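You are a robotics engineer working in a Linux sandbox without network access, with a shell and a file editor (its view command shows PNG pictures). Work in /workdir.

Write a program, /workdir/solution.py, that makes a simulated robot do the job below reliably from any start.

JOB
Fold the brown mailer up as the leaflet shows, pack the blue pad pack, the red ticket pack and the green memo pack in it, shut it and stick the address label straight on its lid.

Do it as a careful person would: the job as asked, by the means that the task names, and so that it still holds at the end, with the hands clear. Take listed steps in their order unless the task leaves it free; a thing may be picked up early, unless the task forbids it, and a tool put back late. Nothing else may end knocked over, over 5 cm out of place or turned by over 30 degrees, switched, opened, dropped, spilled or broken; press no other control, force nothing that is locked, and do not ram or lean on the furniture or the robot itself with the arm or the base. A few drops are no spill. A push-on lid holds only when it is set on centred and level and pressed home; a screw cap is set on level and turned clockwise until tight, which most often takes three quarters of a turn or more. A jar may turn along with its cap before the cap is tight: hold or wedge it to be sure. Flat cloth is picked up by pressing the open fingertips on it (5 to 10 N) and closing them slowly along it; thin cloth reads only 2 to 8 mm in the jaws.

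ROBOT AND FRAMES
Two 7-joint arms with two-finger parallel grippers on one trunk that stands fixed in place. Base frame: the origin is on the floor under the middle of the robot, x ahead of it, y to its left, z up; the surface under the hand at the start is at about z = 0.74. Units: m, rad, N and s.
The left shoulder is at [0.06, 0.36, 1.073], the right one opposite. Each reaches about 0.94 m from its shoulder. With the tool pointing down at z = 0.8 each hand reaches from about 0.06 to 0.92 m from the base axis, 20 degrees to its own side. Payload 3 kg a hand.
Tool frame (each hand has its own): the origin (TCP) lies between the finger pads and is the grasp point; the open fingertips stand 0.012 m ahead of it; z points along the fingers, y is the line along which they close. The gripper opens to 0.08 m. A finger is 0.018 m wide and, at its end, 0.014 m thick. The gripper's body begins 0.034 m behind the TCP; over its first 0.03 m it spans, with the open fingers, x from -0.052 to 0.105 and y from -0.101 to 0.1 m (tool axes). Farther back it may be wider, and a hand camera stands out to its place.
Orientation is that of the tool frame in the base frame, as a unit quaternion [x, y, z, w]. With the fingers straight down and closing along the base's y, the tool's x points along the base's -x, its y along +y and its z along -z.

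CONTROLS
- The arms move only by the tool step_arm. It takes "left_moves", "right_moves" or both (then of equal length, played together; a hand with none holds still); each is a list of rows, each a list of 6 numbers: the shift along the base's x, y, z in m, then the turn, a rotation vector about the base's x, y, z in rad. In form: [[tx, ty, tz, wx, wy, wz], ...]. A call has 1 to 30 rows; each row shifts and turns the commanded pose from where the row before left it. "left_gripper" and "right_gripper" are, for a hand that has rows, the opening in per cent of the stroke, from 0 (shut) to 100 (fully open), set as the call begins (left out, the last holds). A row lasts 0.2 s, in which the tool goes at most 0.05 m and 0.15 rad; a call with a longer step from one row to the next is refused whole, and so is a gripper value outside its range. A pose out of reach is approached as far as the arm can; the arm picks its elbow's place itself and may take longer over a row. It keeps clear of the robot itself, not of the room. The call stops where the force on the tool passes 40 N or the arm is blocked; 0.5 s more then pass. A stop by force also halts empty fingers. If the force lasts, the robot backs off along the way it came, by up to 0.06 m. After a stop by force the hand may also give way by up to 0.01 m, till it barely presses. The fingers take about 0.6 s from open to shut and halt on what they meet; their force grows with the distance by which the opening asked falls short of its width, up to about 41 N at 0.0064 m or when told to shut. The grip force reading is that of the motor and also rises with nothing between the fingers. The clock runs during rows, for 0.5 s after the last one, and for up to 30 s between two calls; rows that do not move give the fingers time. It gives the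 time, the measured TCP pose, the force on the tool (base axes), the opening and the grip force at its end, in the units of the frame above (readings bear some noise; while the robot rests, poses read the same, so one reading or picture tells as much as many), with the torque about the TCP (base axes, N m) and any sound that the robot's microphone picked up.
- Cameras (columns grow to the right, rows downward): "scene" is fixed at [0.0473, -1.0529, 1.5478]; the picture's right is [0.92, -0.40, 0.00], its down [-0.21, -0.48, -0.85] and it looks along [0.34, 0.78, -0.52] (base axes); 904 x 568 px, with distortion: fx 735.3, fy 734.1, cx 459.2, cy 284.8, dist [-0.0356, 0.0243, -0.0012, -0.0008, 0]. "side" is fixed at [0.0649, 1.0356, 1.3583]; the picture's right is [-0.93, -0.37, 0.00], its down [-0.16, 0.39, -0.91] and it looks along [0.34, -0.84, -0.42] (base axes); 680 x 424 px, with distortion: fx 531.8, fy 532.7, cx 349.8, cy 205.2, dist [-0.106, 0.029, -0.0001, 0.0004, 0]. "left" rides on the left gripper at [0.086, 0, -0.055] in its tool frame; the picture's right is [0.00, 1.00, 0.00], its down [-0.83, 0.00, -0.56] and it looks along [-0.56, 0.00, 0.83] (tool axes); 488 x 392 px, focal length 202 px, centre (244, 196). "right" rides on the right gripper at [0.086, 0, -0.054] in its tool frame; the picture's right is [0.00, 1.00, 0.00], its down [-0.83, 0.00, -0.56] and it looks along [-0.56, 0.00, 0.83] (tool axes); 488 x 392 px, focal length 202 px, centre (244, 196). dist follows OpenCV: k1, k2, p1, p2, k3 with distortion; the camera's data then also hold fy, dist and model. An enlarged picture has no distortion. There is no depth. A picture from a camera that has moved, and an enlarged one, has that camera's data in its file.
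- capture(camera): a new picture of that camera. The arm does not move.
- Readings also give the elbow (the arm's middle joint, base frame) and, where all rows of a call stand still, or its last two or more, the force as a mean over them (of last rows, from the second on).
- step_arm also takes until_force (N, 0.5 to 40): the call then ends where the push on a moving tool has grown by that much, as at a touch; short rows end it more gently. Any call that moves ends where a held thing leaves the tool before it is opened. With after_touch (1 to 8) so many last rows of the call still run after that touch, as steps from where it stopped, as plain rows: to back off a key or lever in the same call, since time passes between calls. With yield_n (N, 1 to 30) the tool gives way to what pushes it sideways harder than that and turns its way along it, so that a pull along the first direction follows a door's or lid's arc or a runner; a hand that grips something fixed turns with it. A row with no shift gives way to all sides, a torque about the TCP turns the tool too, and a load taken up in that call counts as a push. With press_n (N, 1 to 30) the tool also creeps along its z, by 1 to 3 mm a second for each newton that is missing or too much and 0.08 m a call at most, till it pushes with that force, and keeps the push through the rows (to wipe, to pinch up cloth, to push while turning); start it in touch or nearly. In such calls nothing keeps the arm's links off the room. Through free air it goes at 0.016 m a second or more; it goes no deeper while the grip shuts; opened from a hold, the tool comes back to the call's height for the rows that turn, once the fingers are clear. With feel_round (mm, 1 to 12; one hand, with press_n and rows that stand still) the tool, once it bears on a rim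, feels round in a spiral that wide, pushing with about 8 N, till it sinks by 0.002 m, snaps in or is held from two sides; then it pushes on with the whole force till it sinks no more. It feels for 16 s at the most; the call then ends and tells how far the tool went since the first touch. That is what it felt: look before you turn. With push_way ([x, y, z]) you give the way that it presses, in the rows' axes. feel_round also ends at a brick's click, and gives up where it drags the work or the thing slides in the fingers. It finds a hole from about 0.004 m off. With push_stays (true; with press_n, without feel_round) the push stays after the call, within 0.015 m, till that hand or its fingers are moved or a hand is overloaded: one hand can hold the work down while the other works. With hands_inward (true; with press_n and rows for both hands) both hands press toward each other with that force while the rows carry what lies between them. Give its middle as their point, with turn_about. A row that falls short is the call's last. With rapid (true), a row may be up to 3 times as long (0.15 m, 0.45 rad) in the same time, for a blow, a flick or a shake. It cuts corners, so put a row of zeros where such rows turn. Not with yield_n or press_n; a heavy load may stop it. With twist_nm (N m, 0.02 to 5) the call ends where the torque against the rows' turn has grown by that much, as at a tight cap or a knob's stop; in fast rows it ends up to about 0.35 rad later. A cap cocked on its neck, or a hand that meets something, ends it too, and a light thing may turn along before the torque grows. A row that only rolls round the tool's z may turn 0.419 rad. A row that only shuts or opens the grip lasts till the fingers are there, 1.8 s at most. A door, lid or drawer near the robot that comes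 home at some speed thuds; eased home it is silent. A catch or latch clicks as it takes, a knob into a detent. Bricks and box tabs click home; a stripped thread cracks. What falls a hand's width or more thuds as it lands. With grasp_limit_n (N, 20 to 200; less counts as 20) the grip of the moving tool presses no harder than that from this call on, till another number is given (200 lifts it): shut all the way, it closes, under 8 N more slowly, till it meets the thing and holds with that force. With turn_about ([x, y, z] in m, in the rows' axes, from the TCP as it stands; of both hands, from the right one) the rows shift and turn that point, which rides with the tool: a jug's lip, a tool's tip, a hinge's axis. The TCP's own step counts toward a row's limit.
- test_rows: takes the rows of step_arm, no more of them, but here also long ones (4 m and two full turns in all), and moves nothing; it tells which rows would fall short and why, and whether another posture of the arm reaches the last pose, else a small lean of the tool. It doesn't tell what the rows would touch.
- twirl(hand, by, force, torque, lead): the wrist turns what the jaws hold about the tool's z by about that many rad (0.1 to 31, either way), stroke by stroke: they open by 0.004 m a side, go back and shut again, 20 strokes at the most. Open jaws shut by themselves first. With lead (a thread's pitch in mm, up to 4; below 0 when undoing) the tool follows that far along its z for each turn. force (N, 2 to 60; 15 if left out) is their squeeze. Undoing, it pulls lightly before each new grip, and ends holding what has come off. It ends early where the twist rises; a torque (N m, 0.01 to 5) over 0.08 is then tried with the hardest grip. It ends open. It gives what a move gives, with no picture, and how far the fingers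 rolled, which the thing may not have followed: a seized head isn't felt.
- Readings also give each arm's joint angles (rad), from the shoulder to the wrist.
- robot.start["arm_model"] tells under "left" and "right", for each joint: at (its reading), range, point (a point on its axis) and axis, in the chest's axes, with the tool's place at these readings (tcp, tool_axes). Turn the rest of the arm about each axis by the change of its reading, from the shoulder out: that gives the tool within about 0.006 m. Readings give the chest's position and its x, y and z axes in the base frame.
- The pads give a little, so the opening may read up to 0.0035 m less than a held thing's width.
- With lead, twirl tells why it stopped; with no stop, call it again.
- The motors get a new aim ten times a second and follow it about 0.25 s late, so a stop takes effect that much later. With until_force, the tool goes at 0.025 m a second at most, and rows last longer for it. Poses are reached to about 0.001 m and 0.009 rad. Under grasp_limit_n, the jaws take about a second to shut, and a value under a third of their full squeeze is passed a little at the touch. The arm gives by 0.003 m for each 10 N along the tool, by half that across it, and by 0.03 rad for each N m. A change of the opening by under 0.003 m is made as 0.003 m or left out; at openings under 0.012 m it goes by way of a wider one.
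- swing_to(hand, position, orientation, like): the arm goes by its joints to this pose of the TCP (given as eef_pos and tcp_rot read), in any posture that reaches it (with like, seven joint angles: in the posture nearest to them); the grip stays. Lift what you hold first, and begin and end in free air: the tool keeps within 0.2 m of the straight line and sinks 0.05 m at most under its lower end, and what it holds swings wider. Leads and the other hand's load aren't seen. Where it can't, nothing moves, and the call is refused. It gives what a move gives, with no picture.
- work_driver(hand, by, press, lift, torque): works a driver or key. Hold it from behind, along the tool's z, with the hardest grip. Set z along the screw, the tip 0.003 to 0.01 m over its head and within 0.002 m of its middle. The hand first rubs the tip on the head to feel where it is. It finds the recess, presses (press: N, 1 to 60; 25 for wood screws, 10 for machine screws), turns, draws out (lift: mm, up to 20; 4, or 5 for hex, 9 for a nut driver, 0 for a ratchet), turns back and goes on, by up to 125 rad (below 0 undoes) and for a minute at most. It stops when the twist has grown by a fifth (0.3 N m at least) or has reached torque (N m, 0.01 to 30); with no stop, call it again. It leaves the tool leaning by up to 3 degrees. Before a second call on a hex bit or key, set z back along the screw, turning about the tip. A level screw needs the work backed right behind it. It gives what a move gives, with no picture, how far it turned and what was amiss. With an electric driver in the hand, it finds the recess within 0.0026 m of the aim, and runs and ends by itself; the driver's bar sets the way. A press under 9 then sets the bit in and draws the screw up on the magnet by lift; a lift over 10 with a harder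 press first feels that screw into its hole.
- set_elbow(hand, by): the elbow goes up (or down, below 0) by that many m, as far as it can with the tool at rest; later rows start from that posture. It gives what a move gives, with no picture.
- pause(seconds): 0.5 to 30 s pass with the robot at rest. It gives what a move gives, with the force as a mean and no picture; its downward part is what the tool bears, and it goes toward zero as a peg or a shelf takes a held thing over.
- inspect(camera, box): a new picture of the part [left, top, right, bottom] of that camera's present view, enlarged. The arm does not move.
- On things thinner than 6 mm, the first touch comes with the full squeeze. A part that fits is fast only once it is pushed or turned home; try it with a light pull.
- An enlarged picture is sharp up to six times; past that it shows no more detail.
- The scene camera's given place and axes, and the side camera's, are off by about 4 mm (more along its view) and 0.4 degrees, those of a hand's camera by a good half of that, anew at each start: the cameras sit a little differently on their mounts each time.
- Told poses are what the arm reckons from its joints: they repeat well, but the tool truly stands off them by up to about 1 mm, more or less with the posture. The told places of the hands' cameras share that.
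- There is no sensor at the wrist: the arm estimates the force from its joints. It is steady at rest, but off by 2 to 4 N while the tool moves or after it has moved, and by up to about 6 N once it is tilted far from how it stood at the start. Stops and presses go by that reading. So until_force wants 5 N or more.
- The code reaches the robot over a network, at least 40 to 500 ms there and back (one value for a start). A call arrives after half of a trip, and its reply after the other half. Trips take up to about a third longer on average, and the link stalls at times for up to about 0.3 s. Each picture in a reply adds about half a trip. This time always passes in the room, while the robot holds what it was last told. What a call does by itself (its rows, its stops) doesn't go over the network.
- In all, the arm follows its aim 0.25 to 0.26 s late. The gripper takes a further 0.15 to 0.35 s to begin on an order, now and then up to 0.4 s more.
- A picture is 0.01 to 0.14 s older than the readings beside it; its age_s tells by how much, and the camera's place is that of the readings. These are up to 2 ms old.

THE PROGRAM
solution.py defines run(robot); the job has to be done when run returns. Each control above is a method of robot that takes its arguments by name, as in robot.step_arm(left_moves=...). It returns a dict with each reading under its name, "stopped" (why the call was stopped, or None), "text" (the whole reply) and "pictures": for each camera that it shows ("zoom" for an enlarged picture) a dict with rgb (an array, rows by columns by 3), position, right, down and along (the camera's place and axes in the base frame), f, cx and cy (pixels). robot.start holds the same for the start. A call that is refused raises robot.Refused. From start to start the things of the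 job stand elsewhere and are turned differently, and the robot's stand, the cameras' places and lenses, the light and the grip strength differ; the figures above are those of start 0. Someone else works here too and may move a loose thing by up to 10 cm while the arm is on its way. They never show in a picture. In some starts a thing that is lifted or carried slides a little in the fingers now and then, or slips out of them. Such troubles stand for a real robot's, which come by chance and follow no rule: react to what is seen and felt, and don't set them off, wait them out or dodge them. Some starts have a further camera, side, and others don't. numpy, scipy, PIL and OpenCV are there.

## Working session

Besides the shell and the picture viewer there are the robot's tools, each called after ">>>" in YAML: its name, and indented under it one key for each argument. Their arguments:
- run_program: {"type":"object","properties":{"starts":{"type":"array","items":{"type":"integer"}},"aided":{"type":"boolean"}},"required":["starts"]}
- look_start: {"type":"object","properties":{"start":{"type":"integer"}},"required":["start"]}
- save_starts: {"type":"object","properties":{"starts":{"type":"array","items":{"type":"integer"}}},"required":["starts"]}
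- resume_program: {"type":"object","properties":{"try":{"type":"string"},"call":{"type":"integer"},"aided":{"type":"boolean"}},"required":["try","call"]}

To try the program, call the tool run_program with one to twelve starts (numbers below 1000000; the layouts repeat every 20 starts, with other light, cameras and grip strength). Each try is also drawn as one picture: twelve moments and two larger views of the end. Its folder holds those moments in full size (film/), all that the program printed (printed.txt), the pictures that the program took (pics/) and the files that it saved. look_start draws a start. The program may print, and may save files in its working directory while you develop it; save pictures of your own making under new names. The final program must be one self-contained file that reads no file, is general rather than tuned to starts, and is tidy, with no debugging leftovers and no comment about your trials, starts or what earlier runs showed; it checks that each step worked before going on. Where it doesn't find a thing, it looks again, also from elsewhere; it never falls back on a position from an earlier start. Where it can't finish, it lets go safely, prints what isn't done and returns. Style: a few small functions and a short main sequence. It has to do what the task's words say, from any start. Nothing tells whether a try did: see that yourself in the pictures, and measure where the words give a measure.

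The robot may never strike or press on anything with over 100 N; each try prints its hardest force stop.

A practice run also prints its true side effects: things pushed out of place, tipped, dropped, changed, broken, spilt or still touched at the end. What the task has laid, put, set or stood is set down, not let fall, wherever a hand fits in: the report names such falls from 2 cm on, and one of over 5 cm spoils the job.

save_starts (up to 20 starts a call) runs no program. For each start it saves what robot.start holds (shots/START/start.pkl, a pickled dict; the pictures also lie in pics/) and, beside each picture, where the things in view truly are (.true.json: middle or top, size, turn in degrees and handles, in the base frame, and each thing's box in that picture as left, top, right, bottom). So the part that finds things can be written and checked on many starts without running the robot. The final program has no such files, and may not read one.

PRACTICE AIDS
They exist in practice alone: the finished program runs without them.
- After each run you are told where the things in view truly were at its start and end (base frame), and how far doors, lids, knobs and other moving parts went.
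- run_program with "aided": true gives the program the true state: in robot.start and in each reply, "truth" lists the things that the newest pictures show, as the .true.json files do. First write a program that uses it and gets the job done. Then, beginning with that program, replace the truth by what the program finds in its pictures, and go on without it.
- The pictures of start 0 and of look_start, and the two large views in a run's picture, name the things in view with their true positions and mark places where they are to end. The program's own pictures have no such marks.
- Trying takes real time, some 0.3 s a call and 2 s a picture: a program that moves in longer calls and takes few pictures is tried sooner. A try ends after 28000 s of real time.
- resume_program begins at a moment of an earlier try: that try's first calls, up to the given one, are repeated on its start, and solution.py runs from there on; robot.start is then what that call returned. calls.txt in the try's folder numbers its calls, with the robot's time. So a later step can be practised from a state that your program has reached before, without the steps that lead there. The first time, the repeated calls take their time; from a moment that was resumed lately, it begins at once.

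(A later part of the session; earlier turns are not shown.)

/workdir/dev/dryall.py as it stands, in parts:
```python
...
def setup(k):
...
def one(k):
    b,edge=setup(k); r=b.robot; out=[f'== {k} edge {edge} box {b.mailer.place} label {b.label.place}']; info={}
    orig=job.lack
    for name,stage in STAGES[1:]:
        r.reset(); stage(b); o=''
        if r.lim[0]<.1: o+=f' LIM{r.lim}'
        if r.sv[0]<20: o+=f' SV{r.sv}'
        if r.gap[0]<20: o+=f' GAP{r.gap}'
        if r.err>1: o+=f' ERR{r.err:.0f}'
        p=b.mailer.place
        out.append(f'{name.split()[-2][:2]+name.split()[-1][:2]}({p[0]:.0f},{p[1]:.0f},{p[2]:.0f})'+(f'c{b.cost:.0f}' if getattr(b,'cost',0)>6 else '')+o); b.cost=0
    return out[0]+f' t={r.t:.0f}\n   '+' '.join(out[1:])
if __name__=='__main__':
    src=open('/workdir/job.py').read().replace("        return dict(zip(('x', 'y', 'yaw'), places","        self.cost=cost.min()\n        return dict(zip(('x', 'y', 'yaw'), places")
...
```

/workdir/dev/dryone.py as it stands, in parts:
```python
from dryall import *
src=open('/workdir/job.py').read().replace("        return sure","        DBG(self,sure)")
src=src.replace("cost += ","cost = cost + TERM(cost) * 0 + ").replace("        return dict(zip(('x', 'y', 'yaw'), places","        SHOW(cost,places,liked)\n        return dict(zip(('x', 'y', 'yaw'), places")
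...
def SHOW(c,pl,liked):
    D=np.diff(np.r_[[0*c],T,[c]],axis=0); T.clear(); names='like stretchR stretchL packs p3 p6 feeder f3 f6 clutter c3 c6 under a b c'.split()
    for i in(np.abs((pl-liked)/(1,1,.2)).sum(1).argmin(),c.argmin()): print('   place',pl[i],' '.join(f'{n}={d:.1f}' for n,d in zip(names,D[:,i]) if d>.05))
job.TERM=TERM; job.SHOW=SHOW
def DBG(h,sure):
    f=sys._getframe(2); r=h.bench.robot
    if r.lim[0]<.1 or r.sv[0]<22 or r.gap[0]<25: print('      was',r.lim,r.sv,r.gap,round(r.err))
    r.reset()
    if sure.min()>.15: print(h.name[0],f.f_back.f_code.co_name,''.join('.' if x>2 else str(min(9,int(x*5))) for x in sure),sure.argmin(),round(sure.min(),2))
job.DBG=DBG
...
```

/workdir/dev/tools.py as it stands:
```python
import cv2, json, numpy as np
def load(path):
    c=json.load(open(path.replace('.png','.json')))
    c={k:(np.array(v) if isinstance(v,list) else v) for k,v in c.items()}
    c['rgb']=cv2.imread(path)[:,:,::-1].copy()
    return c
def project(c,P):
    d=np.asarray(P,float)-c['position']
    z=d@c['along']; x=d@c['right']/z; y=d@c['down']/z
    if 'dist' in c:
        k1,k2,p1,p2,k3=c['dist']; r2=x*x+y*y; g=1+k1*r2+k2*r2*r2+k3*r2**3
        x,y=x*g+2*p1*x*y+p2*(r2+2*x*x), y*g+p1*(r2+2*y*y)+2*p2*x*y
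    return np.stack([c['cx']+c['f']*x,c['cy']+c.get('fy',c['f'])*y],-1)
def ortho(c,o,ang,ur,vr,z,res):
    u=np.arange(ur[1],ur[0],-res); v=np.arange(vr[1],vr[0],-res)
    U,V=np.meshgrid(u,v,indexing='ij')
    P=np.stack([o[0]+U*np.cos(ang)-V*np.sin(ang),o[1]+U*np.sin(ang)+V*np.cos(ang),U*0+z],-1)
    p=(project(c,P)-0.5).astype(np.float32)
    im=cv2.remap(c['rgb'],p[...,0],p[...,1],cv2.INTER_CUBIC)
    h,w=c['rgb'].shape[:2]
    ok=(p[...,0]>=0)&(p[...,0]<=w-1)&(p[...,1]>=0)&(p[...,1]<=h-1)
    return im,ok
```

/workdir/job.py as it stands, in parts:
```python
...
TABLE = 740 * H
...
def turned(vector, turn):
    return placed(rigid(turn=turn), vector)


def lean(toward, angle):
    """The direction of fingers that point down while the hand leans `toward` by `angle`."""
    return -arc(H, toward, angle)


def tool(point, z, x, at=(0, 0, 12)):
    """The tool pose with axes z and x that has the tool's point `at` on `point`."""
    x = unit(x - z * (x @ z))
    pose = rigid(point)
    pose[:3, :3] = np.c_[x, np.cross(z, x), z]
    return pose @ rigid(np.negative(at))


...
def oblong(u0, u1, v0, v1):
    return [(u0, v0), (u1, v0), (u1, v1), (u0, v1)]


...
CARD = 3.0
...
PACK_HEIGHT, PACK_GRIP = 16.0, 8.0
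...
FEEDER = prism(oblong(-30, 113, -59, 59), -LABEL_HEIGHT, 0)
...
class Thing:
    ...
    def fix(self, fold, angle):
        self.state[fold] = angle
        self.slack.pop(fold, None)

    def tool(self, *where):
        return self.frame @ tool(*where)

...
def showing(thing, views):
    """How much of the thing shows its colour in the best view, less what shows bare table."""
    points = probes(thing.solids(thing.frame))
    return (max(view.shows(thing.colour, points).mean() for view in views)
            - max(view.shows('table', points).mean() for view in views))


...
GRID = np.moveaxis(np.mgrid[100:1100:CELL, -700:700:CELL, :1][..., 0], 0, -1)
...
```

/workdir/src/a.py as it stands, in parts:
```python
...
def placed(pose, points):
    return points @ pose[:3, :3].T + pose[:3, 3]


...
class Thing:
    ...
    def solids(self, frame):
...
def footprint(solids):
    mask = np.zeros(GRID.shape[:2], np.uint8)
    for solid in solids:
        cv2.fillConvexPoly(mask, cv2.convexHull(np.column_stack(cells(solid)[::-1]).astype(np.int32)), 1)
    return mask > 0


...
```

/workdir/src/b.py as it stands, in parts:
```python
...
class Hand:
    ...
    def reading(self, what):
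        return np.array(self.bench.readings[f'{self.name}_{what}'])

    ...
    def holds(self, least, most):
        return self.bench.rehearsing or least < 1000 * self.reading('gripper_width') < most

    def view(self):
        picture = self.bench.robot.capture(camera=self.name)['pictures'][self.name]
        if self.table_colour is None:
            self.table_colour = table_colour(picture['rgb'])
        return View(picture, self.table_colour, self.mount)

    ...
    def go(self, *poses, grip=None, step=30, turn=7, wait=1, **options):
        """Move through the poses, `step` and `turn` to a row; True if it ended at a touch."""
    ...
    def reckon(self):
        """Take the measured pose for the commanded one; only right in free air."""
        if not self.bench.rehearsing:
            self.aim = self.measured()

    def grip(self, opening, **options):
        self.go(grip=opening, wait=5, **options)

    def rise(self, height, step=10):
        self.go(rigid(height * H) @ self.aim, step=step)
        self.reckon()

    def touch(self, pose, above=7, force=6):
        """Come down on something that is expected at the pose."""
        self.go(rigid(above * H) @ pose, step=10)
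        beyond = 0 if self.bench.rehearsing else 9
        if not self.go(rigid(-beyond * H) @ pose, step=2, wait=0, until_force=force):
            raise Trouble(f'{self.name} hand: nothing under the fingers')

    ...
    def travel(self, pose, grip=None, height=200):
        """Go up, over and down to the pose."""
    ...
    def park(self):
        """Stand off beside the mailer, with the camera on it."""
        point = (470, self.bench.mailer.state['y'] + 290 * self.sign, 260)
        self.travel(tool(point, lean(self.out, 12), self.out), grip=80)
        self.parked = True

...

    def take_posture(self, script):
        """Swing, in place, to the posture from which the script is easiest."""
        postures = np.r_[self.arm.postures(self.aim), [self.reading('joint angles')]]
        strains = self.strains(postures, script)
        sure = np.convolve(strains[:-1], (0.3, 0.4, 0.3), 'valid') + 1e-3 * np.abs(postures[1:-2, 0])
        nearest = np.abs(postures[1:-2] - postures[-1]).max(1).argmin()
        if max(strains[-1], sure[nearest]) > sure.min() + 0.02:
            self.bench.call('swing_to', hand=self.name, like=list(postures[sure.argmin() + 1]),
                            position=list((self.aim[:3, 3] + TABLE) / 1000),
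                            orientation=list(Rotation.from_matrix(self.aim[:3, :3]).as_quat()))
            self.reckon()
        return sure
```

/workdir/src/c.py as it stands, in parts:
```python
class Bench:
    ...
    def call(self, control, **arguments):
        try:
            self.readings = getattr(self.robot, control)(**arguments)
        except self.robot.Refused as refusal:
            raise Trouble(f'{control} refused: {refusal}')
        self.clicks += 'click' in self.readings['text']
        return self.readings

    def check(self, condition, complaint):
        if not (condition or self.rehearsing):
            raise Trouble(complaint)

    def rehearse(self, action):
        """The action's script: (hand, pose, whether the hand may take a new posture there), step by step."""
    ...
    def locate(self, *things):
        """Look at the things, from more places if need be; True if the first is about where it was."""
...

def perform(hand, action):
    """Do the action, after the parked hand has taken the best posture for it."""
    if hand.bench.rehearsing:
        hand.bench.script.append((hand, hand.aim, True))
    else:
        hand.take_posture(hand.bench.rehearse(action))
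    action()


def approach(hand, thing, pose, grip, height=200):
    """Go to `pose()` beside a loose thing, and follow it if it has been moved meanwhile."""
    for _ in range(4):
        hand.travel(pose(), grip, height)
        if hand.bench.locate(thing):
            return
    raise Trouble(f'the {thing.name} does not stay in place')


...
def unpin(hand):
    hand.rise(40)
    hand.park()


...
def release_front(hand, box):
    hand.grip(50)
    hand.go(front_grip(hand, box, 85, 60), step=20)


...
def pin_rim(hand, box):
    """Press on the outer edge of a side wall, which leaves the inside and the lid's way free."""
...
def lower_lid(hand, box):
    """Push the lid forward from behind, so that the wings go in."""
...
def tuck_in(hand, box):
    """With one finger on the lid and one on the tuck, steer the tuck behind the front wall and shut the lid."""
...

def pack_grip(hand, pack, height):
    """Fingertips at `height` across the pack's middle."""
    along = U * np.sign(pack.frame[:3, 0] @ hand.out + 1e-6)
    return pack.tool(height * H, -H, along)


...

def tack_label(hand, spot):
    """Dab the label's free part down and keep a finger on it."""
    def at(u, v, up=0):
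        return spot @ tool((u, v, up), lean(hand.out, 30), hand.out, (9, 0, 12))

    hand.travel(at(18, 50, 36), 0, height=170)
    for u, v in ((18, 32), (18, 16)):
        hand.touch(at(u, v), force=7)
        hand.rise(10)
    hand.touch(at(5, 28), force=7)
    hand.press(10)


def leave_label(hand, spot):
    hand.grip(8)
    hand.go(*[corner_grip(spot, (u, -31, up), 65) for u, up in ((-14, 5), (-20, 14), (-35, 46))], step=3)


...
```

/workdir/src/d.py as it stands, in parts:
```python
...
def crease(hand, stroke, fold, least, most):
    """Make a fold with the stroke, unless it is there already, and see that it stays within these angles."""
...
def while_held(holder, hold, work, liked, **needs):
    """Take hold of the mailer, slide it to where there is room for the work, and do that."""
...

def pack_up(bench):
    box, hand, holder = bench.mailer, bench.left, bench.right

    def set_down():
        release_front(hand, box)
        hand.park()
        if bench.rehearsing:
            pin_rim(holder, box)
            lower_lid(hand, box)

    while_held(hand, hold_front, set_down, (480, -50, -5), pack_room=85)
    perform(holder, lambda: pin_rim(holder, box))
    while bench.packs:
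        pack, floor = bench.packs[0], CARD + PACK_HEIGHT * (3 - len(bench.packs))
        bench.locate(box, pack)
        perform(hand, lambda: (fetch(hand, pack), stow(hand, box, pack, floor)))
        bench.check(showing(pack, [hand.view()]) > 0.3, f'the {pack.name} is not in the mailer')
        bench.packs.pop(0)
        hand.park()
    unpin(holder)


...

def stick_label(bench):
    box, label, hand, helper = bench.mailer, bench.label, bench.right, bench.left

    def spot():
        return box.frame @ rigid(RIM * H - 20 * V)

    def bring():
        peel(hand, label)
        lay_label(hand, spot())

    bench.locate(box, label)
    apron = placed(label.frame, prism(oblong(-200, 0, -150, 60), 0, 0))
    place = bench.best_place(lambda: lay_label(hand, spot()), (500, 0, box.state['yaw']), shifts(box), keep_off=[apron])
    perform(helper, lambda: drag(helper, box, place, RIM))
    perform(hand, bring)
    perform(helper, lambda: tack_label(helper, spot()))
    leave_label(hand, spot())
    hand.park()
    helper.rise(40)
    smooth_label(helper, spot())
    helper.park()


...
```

```bash
cd /workdir; sed -n 76,107p dev/lib.py; cat dev/vt.py | head -40; cat mk.sh; ls runs | tail -3; ls runs/058*; tail -5 runs/058*/calls.txt | cut -c1-250; python - <<'E'
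import json
t=json.load(open('/workdir/shots/18/pics/000_scene.true.json'))
t=t if isinstance(t,list) else t.get('things',t)
for x in t[:40]: print(str(x)[:230])
E
```

```text
    def show(s,tag,hands=('left','right')):
        out=f"[{s.last['time_s']:.1f}] {tag}:"
        for h in hands:
            e=s.R.inv().apply(np.array(s.last[h+'_eef_pos'])-s.cmd[h][0])*1000
            a=np.degrees((Rot.from_quat(s.last[h+'_tcp_rot'])*s.cmd[h][1].inv()).magnitude())
            out+=f" {h[0].upper()} tip{s.tip(h)} err{e} {a:.1f}d F{s.force(h)} w{s.last[h+'_gripper_width']*1000:.1f}"
        print(out)
        for l in s.last['text'].split('\n'):
            if not l.startswith(('time_s','left_','right_','chest','left joints','right joints','stops so far','stopped in','left hand out','right hand out')): print('     ',l)
    def angles(s,cams=("scene",),tag="",only=""):
        if tag.split(" ")[0] in s.quiet: return
        if s.paths: return
        F={}
        for c in cams:
            if c=='side' and not s.sim and 'side' not in s.cams: continue
            s.take(s.r.capture(camera=c)); F.update(s.fresh)
        m=F.get('brown mailer')
        o=''
        if m:
            q=s.R.inv().apply(np.array(m['centre'])-s.o)*1000
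            o=f"@{q[0]:.0f},{q[1]:.0f},{q[2]:.0f},{m['yaw']-s.yaw:.0f}d t{m['tilt']}"
        sh=lambda n:n[13:].replace('left ','l').replace('right ','r').replace(' wall','').replace('wall ','').replace('lid wing','wing').replace(' flap','').replace('front ear','fe').replace('back ear','be')
        A=' '.join(f"{sh(n)}={t['now']:.0f}" for n,t in sorted(F.items()) if 'now' in t and abs(t['now'])>2.5 and (not only or sh(n) in only.split()))
        print(f' {tag}',o,A,'|',s.r.contacts() if s.sim else '')
        if s.sim and s.view: s.r.snap(tag,**s.view)
    def zoom(s,cam,p,half=90):
        if s.sim or s.paths: return
        c=s.cams.get(cam) or s.r.capture(camera=cam)['pictures'][cam]
        q=s.o+s.R.apply(np.array(p)/1000)-c['position']
        u=c['cx']+c['f']*(q@c['right'])/(q@c['along']);v=c['cy']+c['f']*(q@c['down'])/(q@c['along'])
        H,W=c['rgb'].shape[:2]
        s.take(s.r.inspect(camera=cam,box=[int(max(0,u-half)),int(max(0,v-half*.63)),int(min(W,u+half)),int(min(H,v+half*.63))]))
import sys,glob,time,json,numpy as np,cv2
sys.path[:0]=['dev','src']; from layouts import truth,load
from a import *
np.set_printoptions(precision=2,suppress=True,linewidth=200)
def exact(t):
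    "blank pose from all panel middles"
    m=t['brown mailer']; return m['centre'][0]*1000,m['centre'][1]*1000,m['yaw']+90
def draw(views,things,pics,path='pics/a.png',cols=3,sc=.5):
    F=[]
    for v,p in zip(views,pics):
        im=cv2.resize(p['rgb'][:,:,::-1],None,fx=2,fy=2)
        for th in things:
            for s in th.solids(th.frame): cv2.polylines(im,[cv2.convexHull(np.clip(v.project(s),-3000,3000).astype(np.float32)).astype(np.int32)],True,(255,255,0),1)
            for x,y in v.outline(th.colour).astype(int): cv2.circle(im,(int(x),int(y)),2,(255,0,255),-1)
        F.append(cv2.resize(im,None,fx=sc,fy=sc,interpolation=cv2.INTER_AREA))
    F+=[F[0]*0]*(-len(F)%cols); cv2.imwrite(path,np.vstack([np.hstack(F[i:i+cols]) for i in range(0,len(F),cols)]))
if __name__=='__main__':
  for k in range(3):
    t=truth(k); fs=sorted(f for f in glob.glob(f'runs/060_start{k}/pics/*t.png') if '/000' not in f); pics=[load(f) for f in fs]
    mounts={h:np.zeros(6) for h in('left','right')}; H_=[f.split('_')[-1][:-4] for f in fs]
    tc={h:table_colour(pics[H_.index(h)]['rgb']) for h in mounts}
    views=[View(p,tc[h],mounts[h]) for p,h in zip(pics,H_)]
    box=Thing('brown mailer','brown',mailer_panels()); t0=time.time(); search(box,views[:4]); t1=time.time()
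    S=dict(x=20,y=20,yaw=10); st=lambda b:np.array([b.state[a] for a in S])
    print(k,'search',st(box)-exact(t),round(t1-t0,1)); q=fit(box,views,S); print(' raw',st(box)-exact(t),round(q,2))
    q=fit(box,views,S,mounts.values()); print(' cal',st(box)-exact(t),round(q,2),mounts,round(time.time()-t1,1))
    ref=st(box)
    for v in views: q=fit(box,[v],S); print('   one',st(box)-ref,round(q,2))
    things=[box]
    for n,c,l,w in(('blue pad pack','blue',120,52),('red ticket pack','red',100,50),('green memo pack','green',85,55),('address label','white',60,80)):
        th=Thing.block(n,c,l,w,*((75.3,75.6) if c=='white' else (0,16))); search(th,views[:4]); q=fit(th,views[:4],S); x=t[n]; things.append(th)
        e=st(th)-[x['centre'][0]*1000,x['centre'][1]*1000,x['yaw']+90*(c=='white')]; e[2]=(e[2]+90)%180-90; print('  ',n,e,round(q,2))
    if k==0: draw(views,things,pics)
cat dev/lib.py dev/steps.py dev/${1:-e1}.py > solution.py
060_start0
060_start1
060_start2
calls.txt
film
film.png
pics
printed.txt
solution.py
535 941.3 s capture
536 941.6 s inspect
537 942.0 s capture
538 942.3 s capture
539 942.6 s capture
{'name': 'brown mailer', 'centre': [0.395, -0.028, 0.741], 'size': [0.166, 0.103, 0.003], 'yaw': -95.0, 'tilt': 0, 'foot_top_z': [0.74, 0.743], 'box': [340, 308, 431, 394]}
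{'name': 'blue pad pack', 'centre': [0.601, 0.227, 0.748], 'size': [0.12, 0.052, 0.016], 'yaw': -161.0, 'tilt': 0, 'foot_top_z': [0.74, 0.756], 'box': [481, 225, 556, 260]}
{'name': 'brown mailer inside', 'top': [0.399, -0.029, 0.743], 'size': [0.122, 0.076], 'yaw': -95.0}
{'name': 'red ticket pack', 'centre': [0.578, 0.139, 0.748], 'size': [0.1, 0.05, 0.016], 'yaw': 178.0, 'tilt': 0, 'foot_top_z': [0.74, 0.756], 'box': [477, 260, 540, 287]}
{'name': 'green memo pack', 'centre': [0.365, 0.236, 0.748], 'size': [0.085, 0.055, 0.016], 'yaw': -151.0, 'tilt': 0, 'foot_top_z': [0.74, 0.756], 'box': [354, 221, 412, 258]}
{'name': 'address label', 'centre': [0.562, -0.269, 0.816], 'size': [0.08, 0.06, 0.0], 'yaw': -122.0, 'tilt': 0, 'foot_top_z': [0.815, 0.816], 'box': [476, 419, 558, 494]}
{'name': 'label feeder', 'centre': [0.606, -0.298, 0.777], 'size': [0.12, 0.118, 0.075], 'yaw': -122.0, 'tilt': 0, 'foot_top_z': [0.74, 0.815], 'box': [490, 422, 633, 576]}
{'name': 'brown mailer right lid wing', 'centre': [0.558, -0.14, 0.741], 'handles': [[0.565, -0.169, 0.741]], 'moves': 'turns', 'axis': [-1.0, 0.08, 0.0], 'pivot': [0.56, -0.114, 0.741], 'now': 0.0, 'shut_open': [90.0, 0.0], 'box'
{'name': 'brown mailer right back ear', 'centre': [0.472, -0.138, 0.741], 'handles': [[0.467, -0.154, 0.741]], 'moves': 'turns', 'axis': [-1.0, 0.08, 0.0], 'pivot': [0.476, -0.115, 0.741], 'now': 0.0, 'shut_open': [90.0, 0.0], 'bo
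{'name': 'brown mailer tuck flap', 'centre': [0.648, -0.049, 0.741], 'handles': [[0.673, -0.051, 0.741]], 'moves': 'turns', 'axis': [-0.08, -1.0, 0.0], 'pivot': [0.617, -0.047, 0.741], 'now': -0.0, 'shut_open': [90.0, 0.0], 'box':
{'name': 'brown mailer lid', 'centre': [0.567, -0.043, 0.741], 'moves': 'turns', 'axis': [-0.08, -1.0, 0.0], 'pivot': [0.517, -0.038, 0.741], 'now': -0.0, 'shut_open': [90.0, 0.0], 'box': [470, 319, 544, 397]}
{'name': 'brown mailer left inner wall', 'centre': [0.411, 0.167, 0.741], 'handles': [[0.413, 0.194, 0.741]], 'moves': 'turns', 'axis': [1.0, -0.08, 0.0], 'pivot': [0.408, 0.132, 0.741], 'now': -0.0, 'shut_open': [90.0, 0.0], 'box
{'name': 'brown mailer back wall', 'centre': [0.482, -0.036, 0.741], 'moves': 'turns', 'axis': [-0.08, -1.0, 0.0], 'pivot': [0.447, -0.033, 0.741], 'now': -0.0, 'shut_open': [90.0, 0.0], 'box': [416, 313, 477, 396]}
{'name': 'brown mailer left wall top', 'centre': [0.408, 0.129, 0.741], 'moves': 'turns', 'axis': [1.0, -0.08, 0.0], 'pivot': [0.408, 0.125, 0.741], 'now': -0.0, 'shut_open': [90.0, 0.0], 'box': [374, 277, 434, 282]}
{'name': 'brown mailer right wall top', 'centre': [0.382, -0.186, 0.741], 'moves': 'turns', 'axis': [-1.0, 0.08, 0.0], 'pivot': [0.383, -0.182, 0.741], 'now': -0.0, 'shut_open': [90.0, 0.0], 'box': [330, 430, 406, 440]}
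{'name': 'brown mailer right outer wall', 'centre': [0.385, -0.147, 0.741], 'moves': 'turns', 'axis': [-1.0, 0.08, 0.0], 'pivot': [0.388, -0.111, 0.741], 'now': -0.0, 'shut_open': [90.0, 0.0], 'box': [327, 389, 417, 437]}
```

```bash
cd /workdir; python - <<'E'
s=open('src/b.py').read()
a=s.index("    def take_posture(self")
s=s[:a]+'''    def take_posture(self, scripts):
        """Swing, in place, to the posture that is best for the easiest of the scripts; returns which that is."""
        postures = np.r_[self.arm.postures(self.aim), [self.reading('joint angles')]]
        strains = np.array([self.strains(postures, script) + 0.1 * rank for rank, script in enumerate(scripts)])
        sure = 0.3 * strains[:, :-3] + 0.4 * strains[:, 1:-2] + 0.3 * strains[:, 2:-1]
        easiest, best = np.unravel_index((sure + 1e-3 * np.abs(postures[1:-2, 0])).argmin(), sure.shape)
        nearest = np.abs(postures[1:-2] - postures[-1]).max(1).argmin()
        if max(strains[easiest, -1], sure[easiest, nearest]) > sure.min() + 0.02:
            self.bench.call('swing_to', hand=self.name, like=list(postures[best + 1]),
                            position=list((self.aim[:3, 3] + TABLE) / 1000),
                            orientation=list(Rotation.from_matrix(self.aim[:3, :3]).as_quat()))
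            self.reckon()
        return easiest
'''
open('src/b.py','w').write(s)

s=open('src/c.py').read()
a=s.index("def perform("); b=s.index("def approach(")
s=s[:a]+'''def perform(hand, *ways):
    """Act in the easiest of the ways, after the parked hand has taken the best posture for it."""
    if hand.bench.rehearsing:
        hand.bench.script.append((hand, hand.aim, True))
        ways[0]()
    else:
        ways[hand.take_posture([hand.bench.rehearse(way) for way in ways])]()


'''+s[b:]
a=s.index("def pack_grip("); b=s.index("def tack_label(")
s=s[:a]+'''def pack_grip(frame, height, along, tilt):
    """Fingertips at `height` across a pack that lies `along`, with the hand leaning that way by `tilt`."""
    return frame @ tool(height * H, lean(along, tilt), along)


def fetch(hand, pack, along, tilt):
    def at(height):
        return pack_grip(pack.frame, height, along, tilt)

    approach(hand, pack, lambda: at(45), pack.width + 14, height=230)
    hand.go(at(PACK_GRIP), step=8)
    hand.go(grip=0, wait=7, grasp_limit_n=20)
    hand.go(at(60), step=10)
    hand.bench.check(hand.holds(pack.width - 6, pack.width + 3), f'missed the {pack.name}')


def stow(hand, box, pack, floor, tilt):
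    """Lower the held pack to `floor`, or as far as the fingers fit between the walls."""
    def at(height):
        return pack_grip(box.frame, height, hand.out, tilt)

    hand.travel(at(110))
    hand.bench.check(hand.holds(pack.width - 6, pack.width + 3), f'the {pack.name} slipped out of the fingers')
    hand.go(at(88), step=12)
    hand.go(at(max(floor + PACK_GRIP + 1, 29 + abs(tilt) * 0.7)), step=5, until_force=18)
    hand.bench.check(hand.aim[2, 3] < floor + 55, f'the {pack.name} does not go in')
    hand.grip(pack.width + 8)
    hand.go(at(130), step=12)
    pack.state.update(x=box.state['x'], y=box.state['y'], yaw=box.state['yaw'] + 90, z=floor)


def corner_grip(frame, shift, pitch=28, roll=0):
    """The label's front right corner between the fingers, which come from the right."""
    fingers = turned(lean(-V, 90 - pitch), roll * V)
    return frame @ tool(np.add((-23, -17, 0), shift) - 9 * fingers, fingers, turned(-U, roll * V))


def peel(hand, label):
    """Peel the label from a corner; pulled by its middle it would lift the feeder."""
    approach(hand, label, lambda: corner_grip(label.frame, (-12, -32, 12)), 26, height=170)
    hand.go(corner_grip(label.frame, (0, -26, 0)), corner_grip(label.frame, (0, 0, -6)), step=6, wait=2)
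    hand.go(grip=0, wait=7, grasp_limit_n=200)
    way = (((0, 0, -1), 8), ((0, 1, 4), 16), ((1, 3, 10), 22), ((3, 6, 18), 25), ((5, 11, 30), 25),
           ((8, 17, 45), 25), ((10, 22, 85), 25))
    hand.go(*[corner_grip(label.frame, shift, roll=roll) for shift, roll in way], step=3, turn=4.5)
    hand.go(corner_grip(label.frame, (0, 22, 110)), step=15)


def lay_label(hand, spot):
    """Lower the held label until it lies on the spot."""
    hand.go(corner_grip(spot, (0, 6.7, 110)), step=20)
    hand.reckon()
    hand.go(corner_grip(spot, (0, 6.7, 34)), step=12, wait=2)
    hand.go(corner_grip(spot, (0, 6.7, 26)), corner_grip(spot, (0, 2, 10)),
            corner_grip(spot, (0, 0.5, 4), 45), step=2, turn=4.5, wait=2)


'''+s[b:]
s=s.replace('''    hand.travel(at(18, 50, 36), 0, height=170)
    for u, v in ((18, 32), (18, 16)):
        hand.touch(at(u, v), force=7)
        hand.rise(10)
    hand.touch(at(5, 28), force=7)
''','''    hand.travel(at(16, 50, 36), 0, height=170)
    for u, v in ((16, 34), (-16, 34)):
        hand.touch(at(u, v), force=7)
        hand.rise(10)
    hand.touch(at(0, 26), force=7)
''').replace('''    hand.go(*[corner_grip(spot, (u, -31, up), 65) for u, up in ((-14, 5), (-20, 14), (-35, 46))], step=3)''',
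'''    hand.go(*[corner_grip(spot, (0, v, up), 45) for v, up in ((-5, 10), (-14, 19), (-35, 42))], step=3)''')
open('src/c.py','w').write(s)

s=open('src/d.py').read()
a=s.index("def pack_up("); b=s.index("def stick_label(")
s=s[:a]+'''def put_in(hand, pack, floor):
    bench, box = hand.bench, hand.bench.mailer

    def way(along, tilt):
        return lambda: (fetch(hand, pack, along, tilt), stow(hand, box, pack, floor, tilt))

    bench.locate(box, pack)
    perform(hand, *[way(along, tilt) for tilt in (0, 15, -15) for along in (U, -U)])
    bench.check(bench.rehearsing or showing(pack, [hand.view()]) > 0.3, f'the {pack.name} is not in the mailer')
    hand.park()


def pack_up(bench):
    box, hand, holder = bench.mailer, bench.left, bench.right

    def set_down():
        release_front(hand, box)
        hand.park()
        if bench.rehearsing:
            pin_rim(holder, box)
            lower_lid(hand, box)

    def work():
        pin_rim(holder, box)
        for count, pack in enumerate(bench.packs):
            if not pack.state['z']:
                put_in(hand, pack, CARD + count * PACK_HEIGHT)
        unpin(holder)

    while_held(hand, hold_front, set_down, (480, -50, -5), pack_room=85)
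    perform(holder, work)


def shut_lid(bench):
    box, hand, holder = bench.mailer, bench.left, bench.right

    def shut(hand, box):
        tuck_in(hand, box)
        box.fix('tuck', 90)

    def work():
        pin_rim(holder, box)
        bench.locate(box)
        crease(hand, lower_lid, 'lid', 5, 51)
        crease(hand, shut, 'lid', 86, 96)
        unpin(holder)

    bench.locate(box)
    perform(holder, work)


'''+s[b:]
s=s.replace("oblong(-200, 0, -150, 60)","oblong(-140, 0, -200, 60)")
open('src/d.py','w').write(s)
E
cat src/[abcd].py > job.py; cd dev; sed -i 's/"        return sure","        DBG(self,sure)"/"        return easiest","        DBG(self,sure[easiest],easiest)\\n        return easiest"/; s/def DBG(h,sure)/def DBG(h,sure,e)/; s/sure.argmin(),round/e or "",round/; s/sure.min()>.15/sure.min()>.45/' dryone.py
python - <<'E'
s=open('dryall.py').read()
s=s.replace("if r.lim[0]<.1: o+=f' LIM{r.lim}'","if r.lim[0]<.05: o+=f' LIM{r.lim[0]}:{r.lim[2]}'").replace("if r.sv[0]<20: o+=f' SV{r.sv}'","if r.sv[0]<15: o+=f' SV{r.sv[0]}:{r.sv[1]}'").replace("if r.gap[0]<20: o+=f' GAP{r.gap}'","if r.gap[0]<15: o+=f' GAP{r.gap[0]}:{r.gap[1]}'")
s=s.replace("""out.append(f'{name.split()[-2][:2]+name.split()[-1][:2]}({p[0]:.0f}""","""if o or getattr(b,'cost',0)>9: out.append(f'{name.split()[-2][:2]+name.split()[-1][:2]}({p[0]:.0f}""").replace(""">6 else '')+o); b.cost=0""",""">9 else '')+o)
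        b.cost=0""").replace("""f'== {k} edge {edge} box {b.mailer.place} label {b.label.place}'""","""f'== {k}'""").replace("{r.t:.0f}\\n   '","{r.t:.0f} '")
open('dryall.py','w').write(s)
E
time OMP_NUM_THREADS=1 OPENBLAS_NUM_THREADS=1 python dryall.py "range(20)"
```

```text
== 0 t=1069 bawa(414,-44,8)c61 LIM0.0:r4 hold_front SV14:l sweep_back_wall lesi(450,-104,-15)c38 LIM0.04:r1 carry laon(588,-52,-8)c14
== 1 t=1094 frwa(358,-11,2)c9 bawa(390,64,-15)c18 GAP12:r carry lesi(390,-8,0)c10 laon(604,42,-8)c18
== 2 t=1047 bawa(438,-164,22)c19 GAP-7:l pin laon(588,-52,-8)c14
== 3 t=1064 bawa(390,76,-15)c19 GAP12:r carry risi(522,100,22) GAP11:l park laon(604,-12,-8)c17
== 4 t=1021 bawa(438,-32,8)c13 laon(588,-52,-8)c14
== 5 t=1048 bawa(402,100,-15) GAP9:r carry laon(612,78,-8)c20 LIM0.0:l1 smooth_label
== 6 t=1047 bawa(378,148,-22)c10 GAP7:r carry laon(612,78,-8)c21 LIM0.0:l1 smooth_label
== 7 t=1040 frwa(462,-108,-1)c12 bawa(522,28,22)c60 lesi(498,16,15)c47 risi(582,52,22) GAP0:l park laon(592,-58,0)c14
== 8 t=1043 frwa(349,-13,-16)c11 bawa(402,112,-15)c72 GAP8:r carry lesi(462,160,0)c55 risi(438,88,-8)c19 laon(572,-58,-8)c15
== 9 t=1056 frwa(427,67,-33) GAP8:r park bawa(438,100,-15)c43 GAP11:r carry laon(604,-12,-8)c17
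== 10 t=1049 bawa(474,136,0)c68 lesi(498,-140,15)c19 laon(588,-52,-8)c14
== 11 t=1042 bawa(462,-128,22)c24 GAP9:r carry laon(588,-52,-8)c14
== 12 t=1058 bawa(450,-92,15)c12 laon(588,-46,-8)c14
== 13 t=1046 bawa(438,-56,15)c50 lesi(462,-128,0)c9 laon(572,-68,-8)c15
== 14 t=1060 bawa(438,88,-8)c12 GAP10:r carry laon(612,98,-8)c21 LIM0.0:l1 smooth_label
== 15 t=1033 laon(588,-52,-8)c14
== 16 t=1056 bawa(402,100,-15) GAP9:r carry laon(620,80,-8)c20 LIM0.0:l1 smooth_label
== 17 t=1057 bawa(402,-32,8)c66 lesi(450,-80,-15)c11 LIM0.0:r1 carry laon(588,-52,-8)c14
== 18 t=1050 bawa(414,-32,0)c28 laon(600,4,0)c17
== 19 t=1059 laon(612,48,-8)c18
real	2m37.204s
user	4m55.303s
sys	0m13.753s
```

```bash
cd /workdir/dev; sed -i "s/names='like stretchR stretchL/names='like stretch1 stretch2/" dryone.py; OMP_NUM_THREADS=1 python dryone.py 4 20 | tail -5; for k in 0 7 8 10 13 17; do OMP_NUM_THREADS=1 python dryone.py $k 4 | grep -v "   at\|==" | grep -v "place \[46[0-9]\. .*\(under\|7.5\]\)" ; echo; done; python - <<'E'
import sys; sys.path[:0]=['/workdir/dev']
from dryall import *
F=[]
for k in(0,7,8,10,13,17):
    b,e=setup(k); im=np.zeros(GRID.shape[:2]+(3,),np.uint8); im[b.table]=(90,90,90); im[b.clutter]=(255,255,255)
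    for t,c in((b.mailer,(60,120,180)),*zip(b.packs,((255,0,0),(0,0,255),(0,255,0)))): im[footprint(t.solids(t.frame))]=c
    im[footprint([placed(b.label.frame,FEEDER)])]=(0,255,255)
    F.append(cv2.resize(im[170:10:-1,250:30:-1],None,fx=2,fy=2,interpolation=0))
cv2.imwrite('/workdir/pics/a.png',np.vstack([np.hstack(F[:3]),np.hstack(F[3:])]))
E
```

```text
   at [474.  -32.   -7.5]
== stick the label on
   place [500.   -2.   -7.5] stretch2=32.0 packs=18.0 p3=18.0
   place [588.  -52.   -7.5] like=3.6 packs=8.0 p3=2.4
   at [588.  -52.   -7.5]
   place [321. -82. -20.] like=8.3
   place [414.  -44.    7.5] like=2.3 stretch1=13.8 stretch2=3.0 packs=27.3 p3=2.0 p6=12.5
r while_held ..888889.................  1.66
      was (0.0, 114, 'r4 hold_front') (72, 'r hold_front') (207, 'r carry') 0
l work .........8223334556789...  0.47
      was (0.27, 166, 'r4 release_front') (14, 'l sweep_back_wall') (24, 'r carry') 0
   place [486.  -32.   -7.5] packs=56.2 p3=12.5 p6=12.5
   place [ 450. -104.  -15.] like=2.0 stretch1=8.5 stretch2=11.3 packs=3.4 p3=8.0 p6=4.5
r while_held ......................754  0.96
      was (0.06, 259, 'r1 carry') (25, 'r carry') (267, 'r hold_front') 0
l crease 4444333333333334443334...  0.67
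      was (0.04, 291, 'r1 carry') (20, 'r carry') (136, 'l fold_back_ear') 0
l work ..966666666667789........  1.2

   place [458. -28.  -1.] packs=19.2 p6=9.7 under=1.0
   place [ 462. -108.   -1.] like=1.2 packs=9.7 under=1.0
   place [522.   28.   22.5] like=2.3 stretch1=4.2 packs=40.5 p3=4.5 p6=8.8
r while_held 3335...44333333444......9  0.63
l work 877.......3333334444567..  0.6
      was (0.45, 175, 'l4 sweep_back_wall') (59, 'l sweep_back_wall') (21, 'l pin') 0
   place [486.  -32.   -7.5] stretch2=117.2 packs=40.5 p3=18.0 p6=18.0
   place [498.  16.  15.] like=2.8 packs=24.5 p3=9.7 p6=9.7

   place [349. -13. -16.] like=5.3 stretch2=3.2 packs=2.0 under=1.0
   place [402. 112. -15.] like=5.2 stretch1=0.7 packs=37.0 p3=12.5 p6=16.8 clutter=0.1
r while_held 555567...................  1.17
l work .......665556677889......  1.08
      was (0.2, 169, 'l4 sweep_back_wall') (81, 'l sweep_back_wall') (8, 'r carry') 0
   place [486.  -32.   -7.5] packs=67.3 p3=12.5 p6=14.5 feeder=122.5
   place [462. 160.   0.] like=8.0 stretch1=1.1 packs=19.2 p3=14.5 p6=12.5
r while_held ......54445555679........  0.99
l crease 5556556665443333333333345  0.71

   place [461.  32. -15.] packs=38.7 p3=0.5 p6=9.7
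   place [469. -48. -15.] like=1.3 packs=0.5 p6=0.5 feeder=2.5
   place [474. 136.   0.] like=2.4 stretch1=11.8 packs=33.6 p3=12.5 p6=8.0
r while_held 444456678888777666778....  0.83
l work .....9444445556677889....  0.8
      was (0.21, 176, 'l4 sweep_back_wall') (66, 'l sweep_back_wall') (15, 'r carry') 0
   place [486.  -32.   -7.5] packs=37.0 p3=12.5 p6=18.0
   place [ 498. -140.   15.] like=4.8 stretch1=1.3 p3=8.0 p6=4.5

   place [ 408. -103.    0.] like=2.2
   place [438. -56.  15.] like=2.2 stretch1=3.0 packs=32.0 p3=0.5 p6=2.4 feeder=10.0
r while_held 666777665556779........98  1.16
      was (0.07, 108, 'r4 hold_front') (26, 'r hold_front') (216, 'r carry') 0
   place [486.  -32.   -7.5] packs=60.4 p3=18.0
   place [ 462. -128.    0.] like=2.6 stretch1=2.2 stretch2=0.1 p3=2.0 f3=2.5

   place [352. -48.  13.] like=4.7
   place [402.  -32.    7.5] like=2.4 stretch1=36.3 stretch2=5.0 packs=1.3 feeder=6.4 clutter=14.5
r while_held 456888776677789..........  0.93
l work .........9333344456789...  0.63
      was (0.27, 156, 'r4 release_front') (65, 'l reach_under_tuck') (18, 'r carry') 0
   place [486.  -32.   -7.5] packs=38.7 p3=0.5 p6=9.7 feeder=6.4
   place [450. -80. -15.] like=1.4 stretch1=0.7 stretch2=2.8 packs=6.5
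r while_held ......................886  1.38
      was (0.0, 249, 'r1 carry') (26, 'r carry') (274, 'r hold_front') 0
l crease 8887766666667777777778...  1.38
      was (0.0, 282, 'r1 carry') (21, 'r carry') (94, 'l fold_back_ear') 0
l work ....99999................  1.97
```

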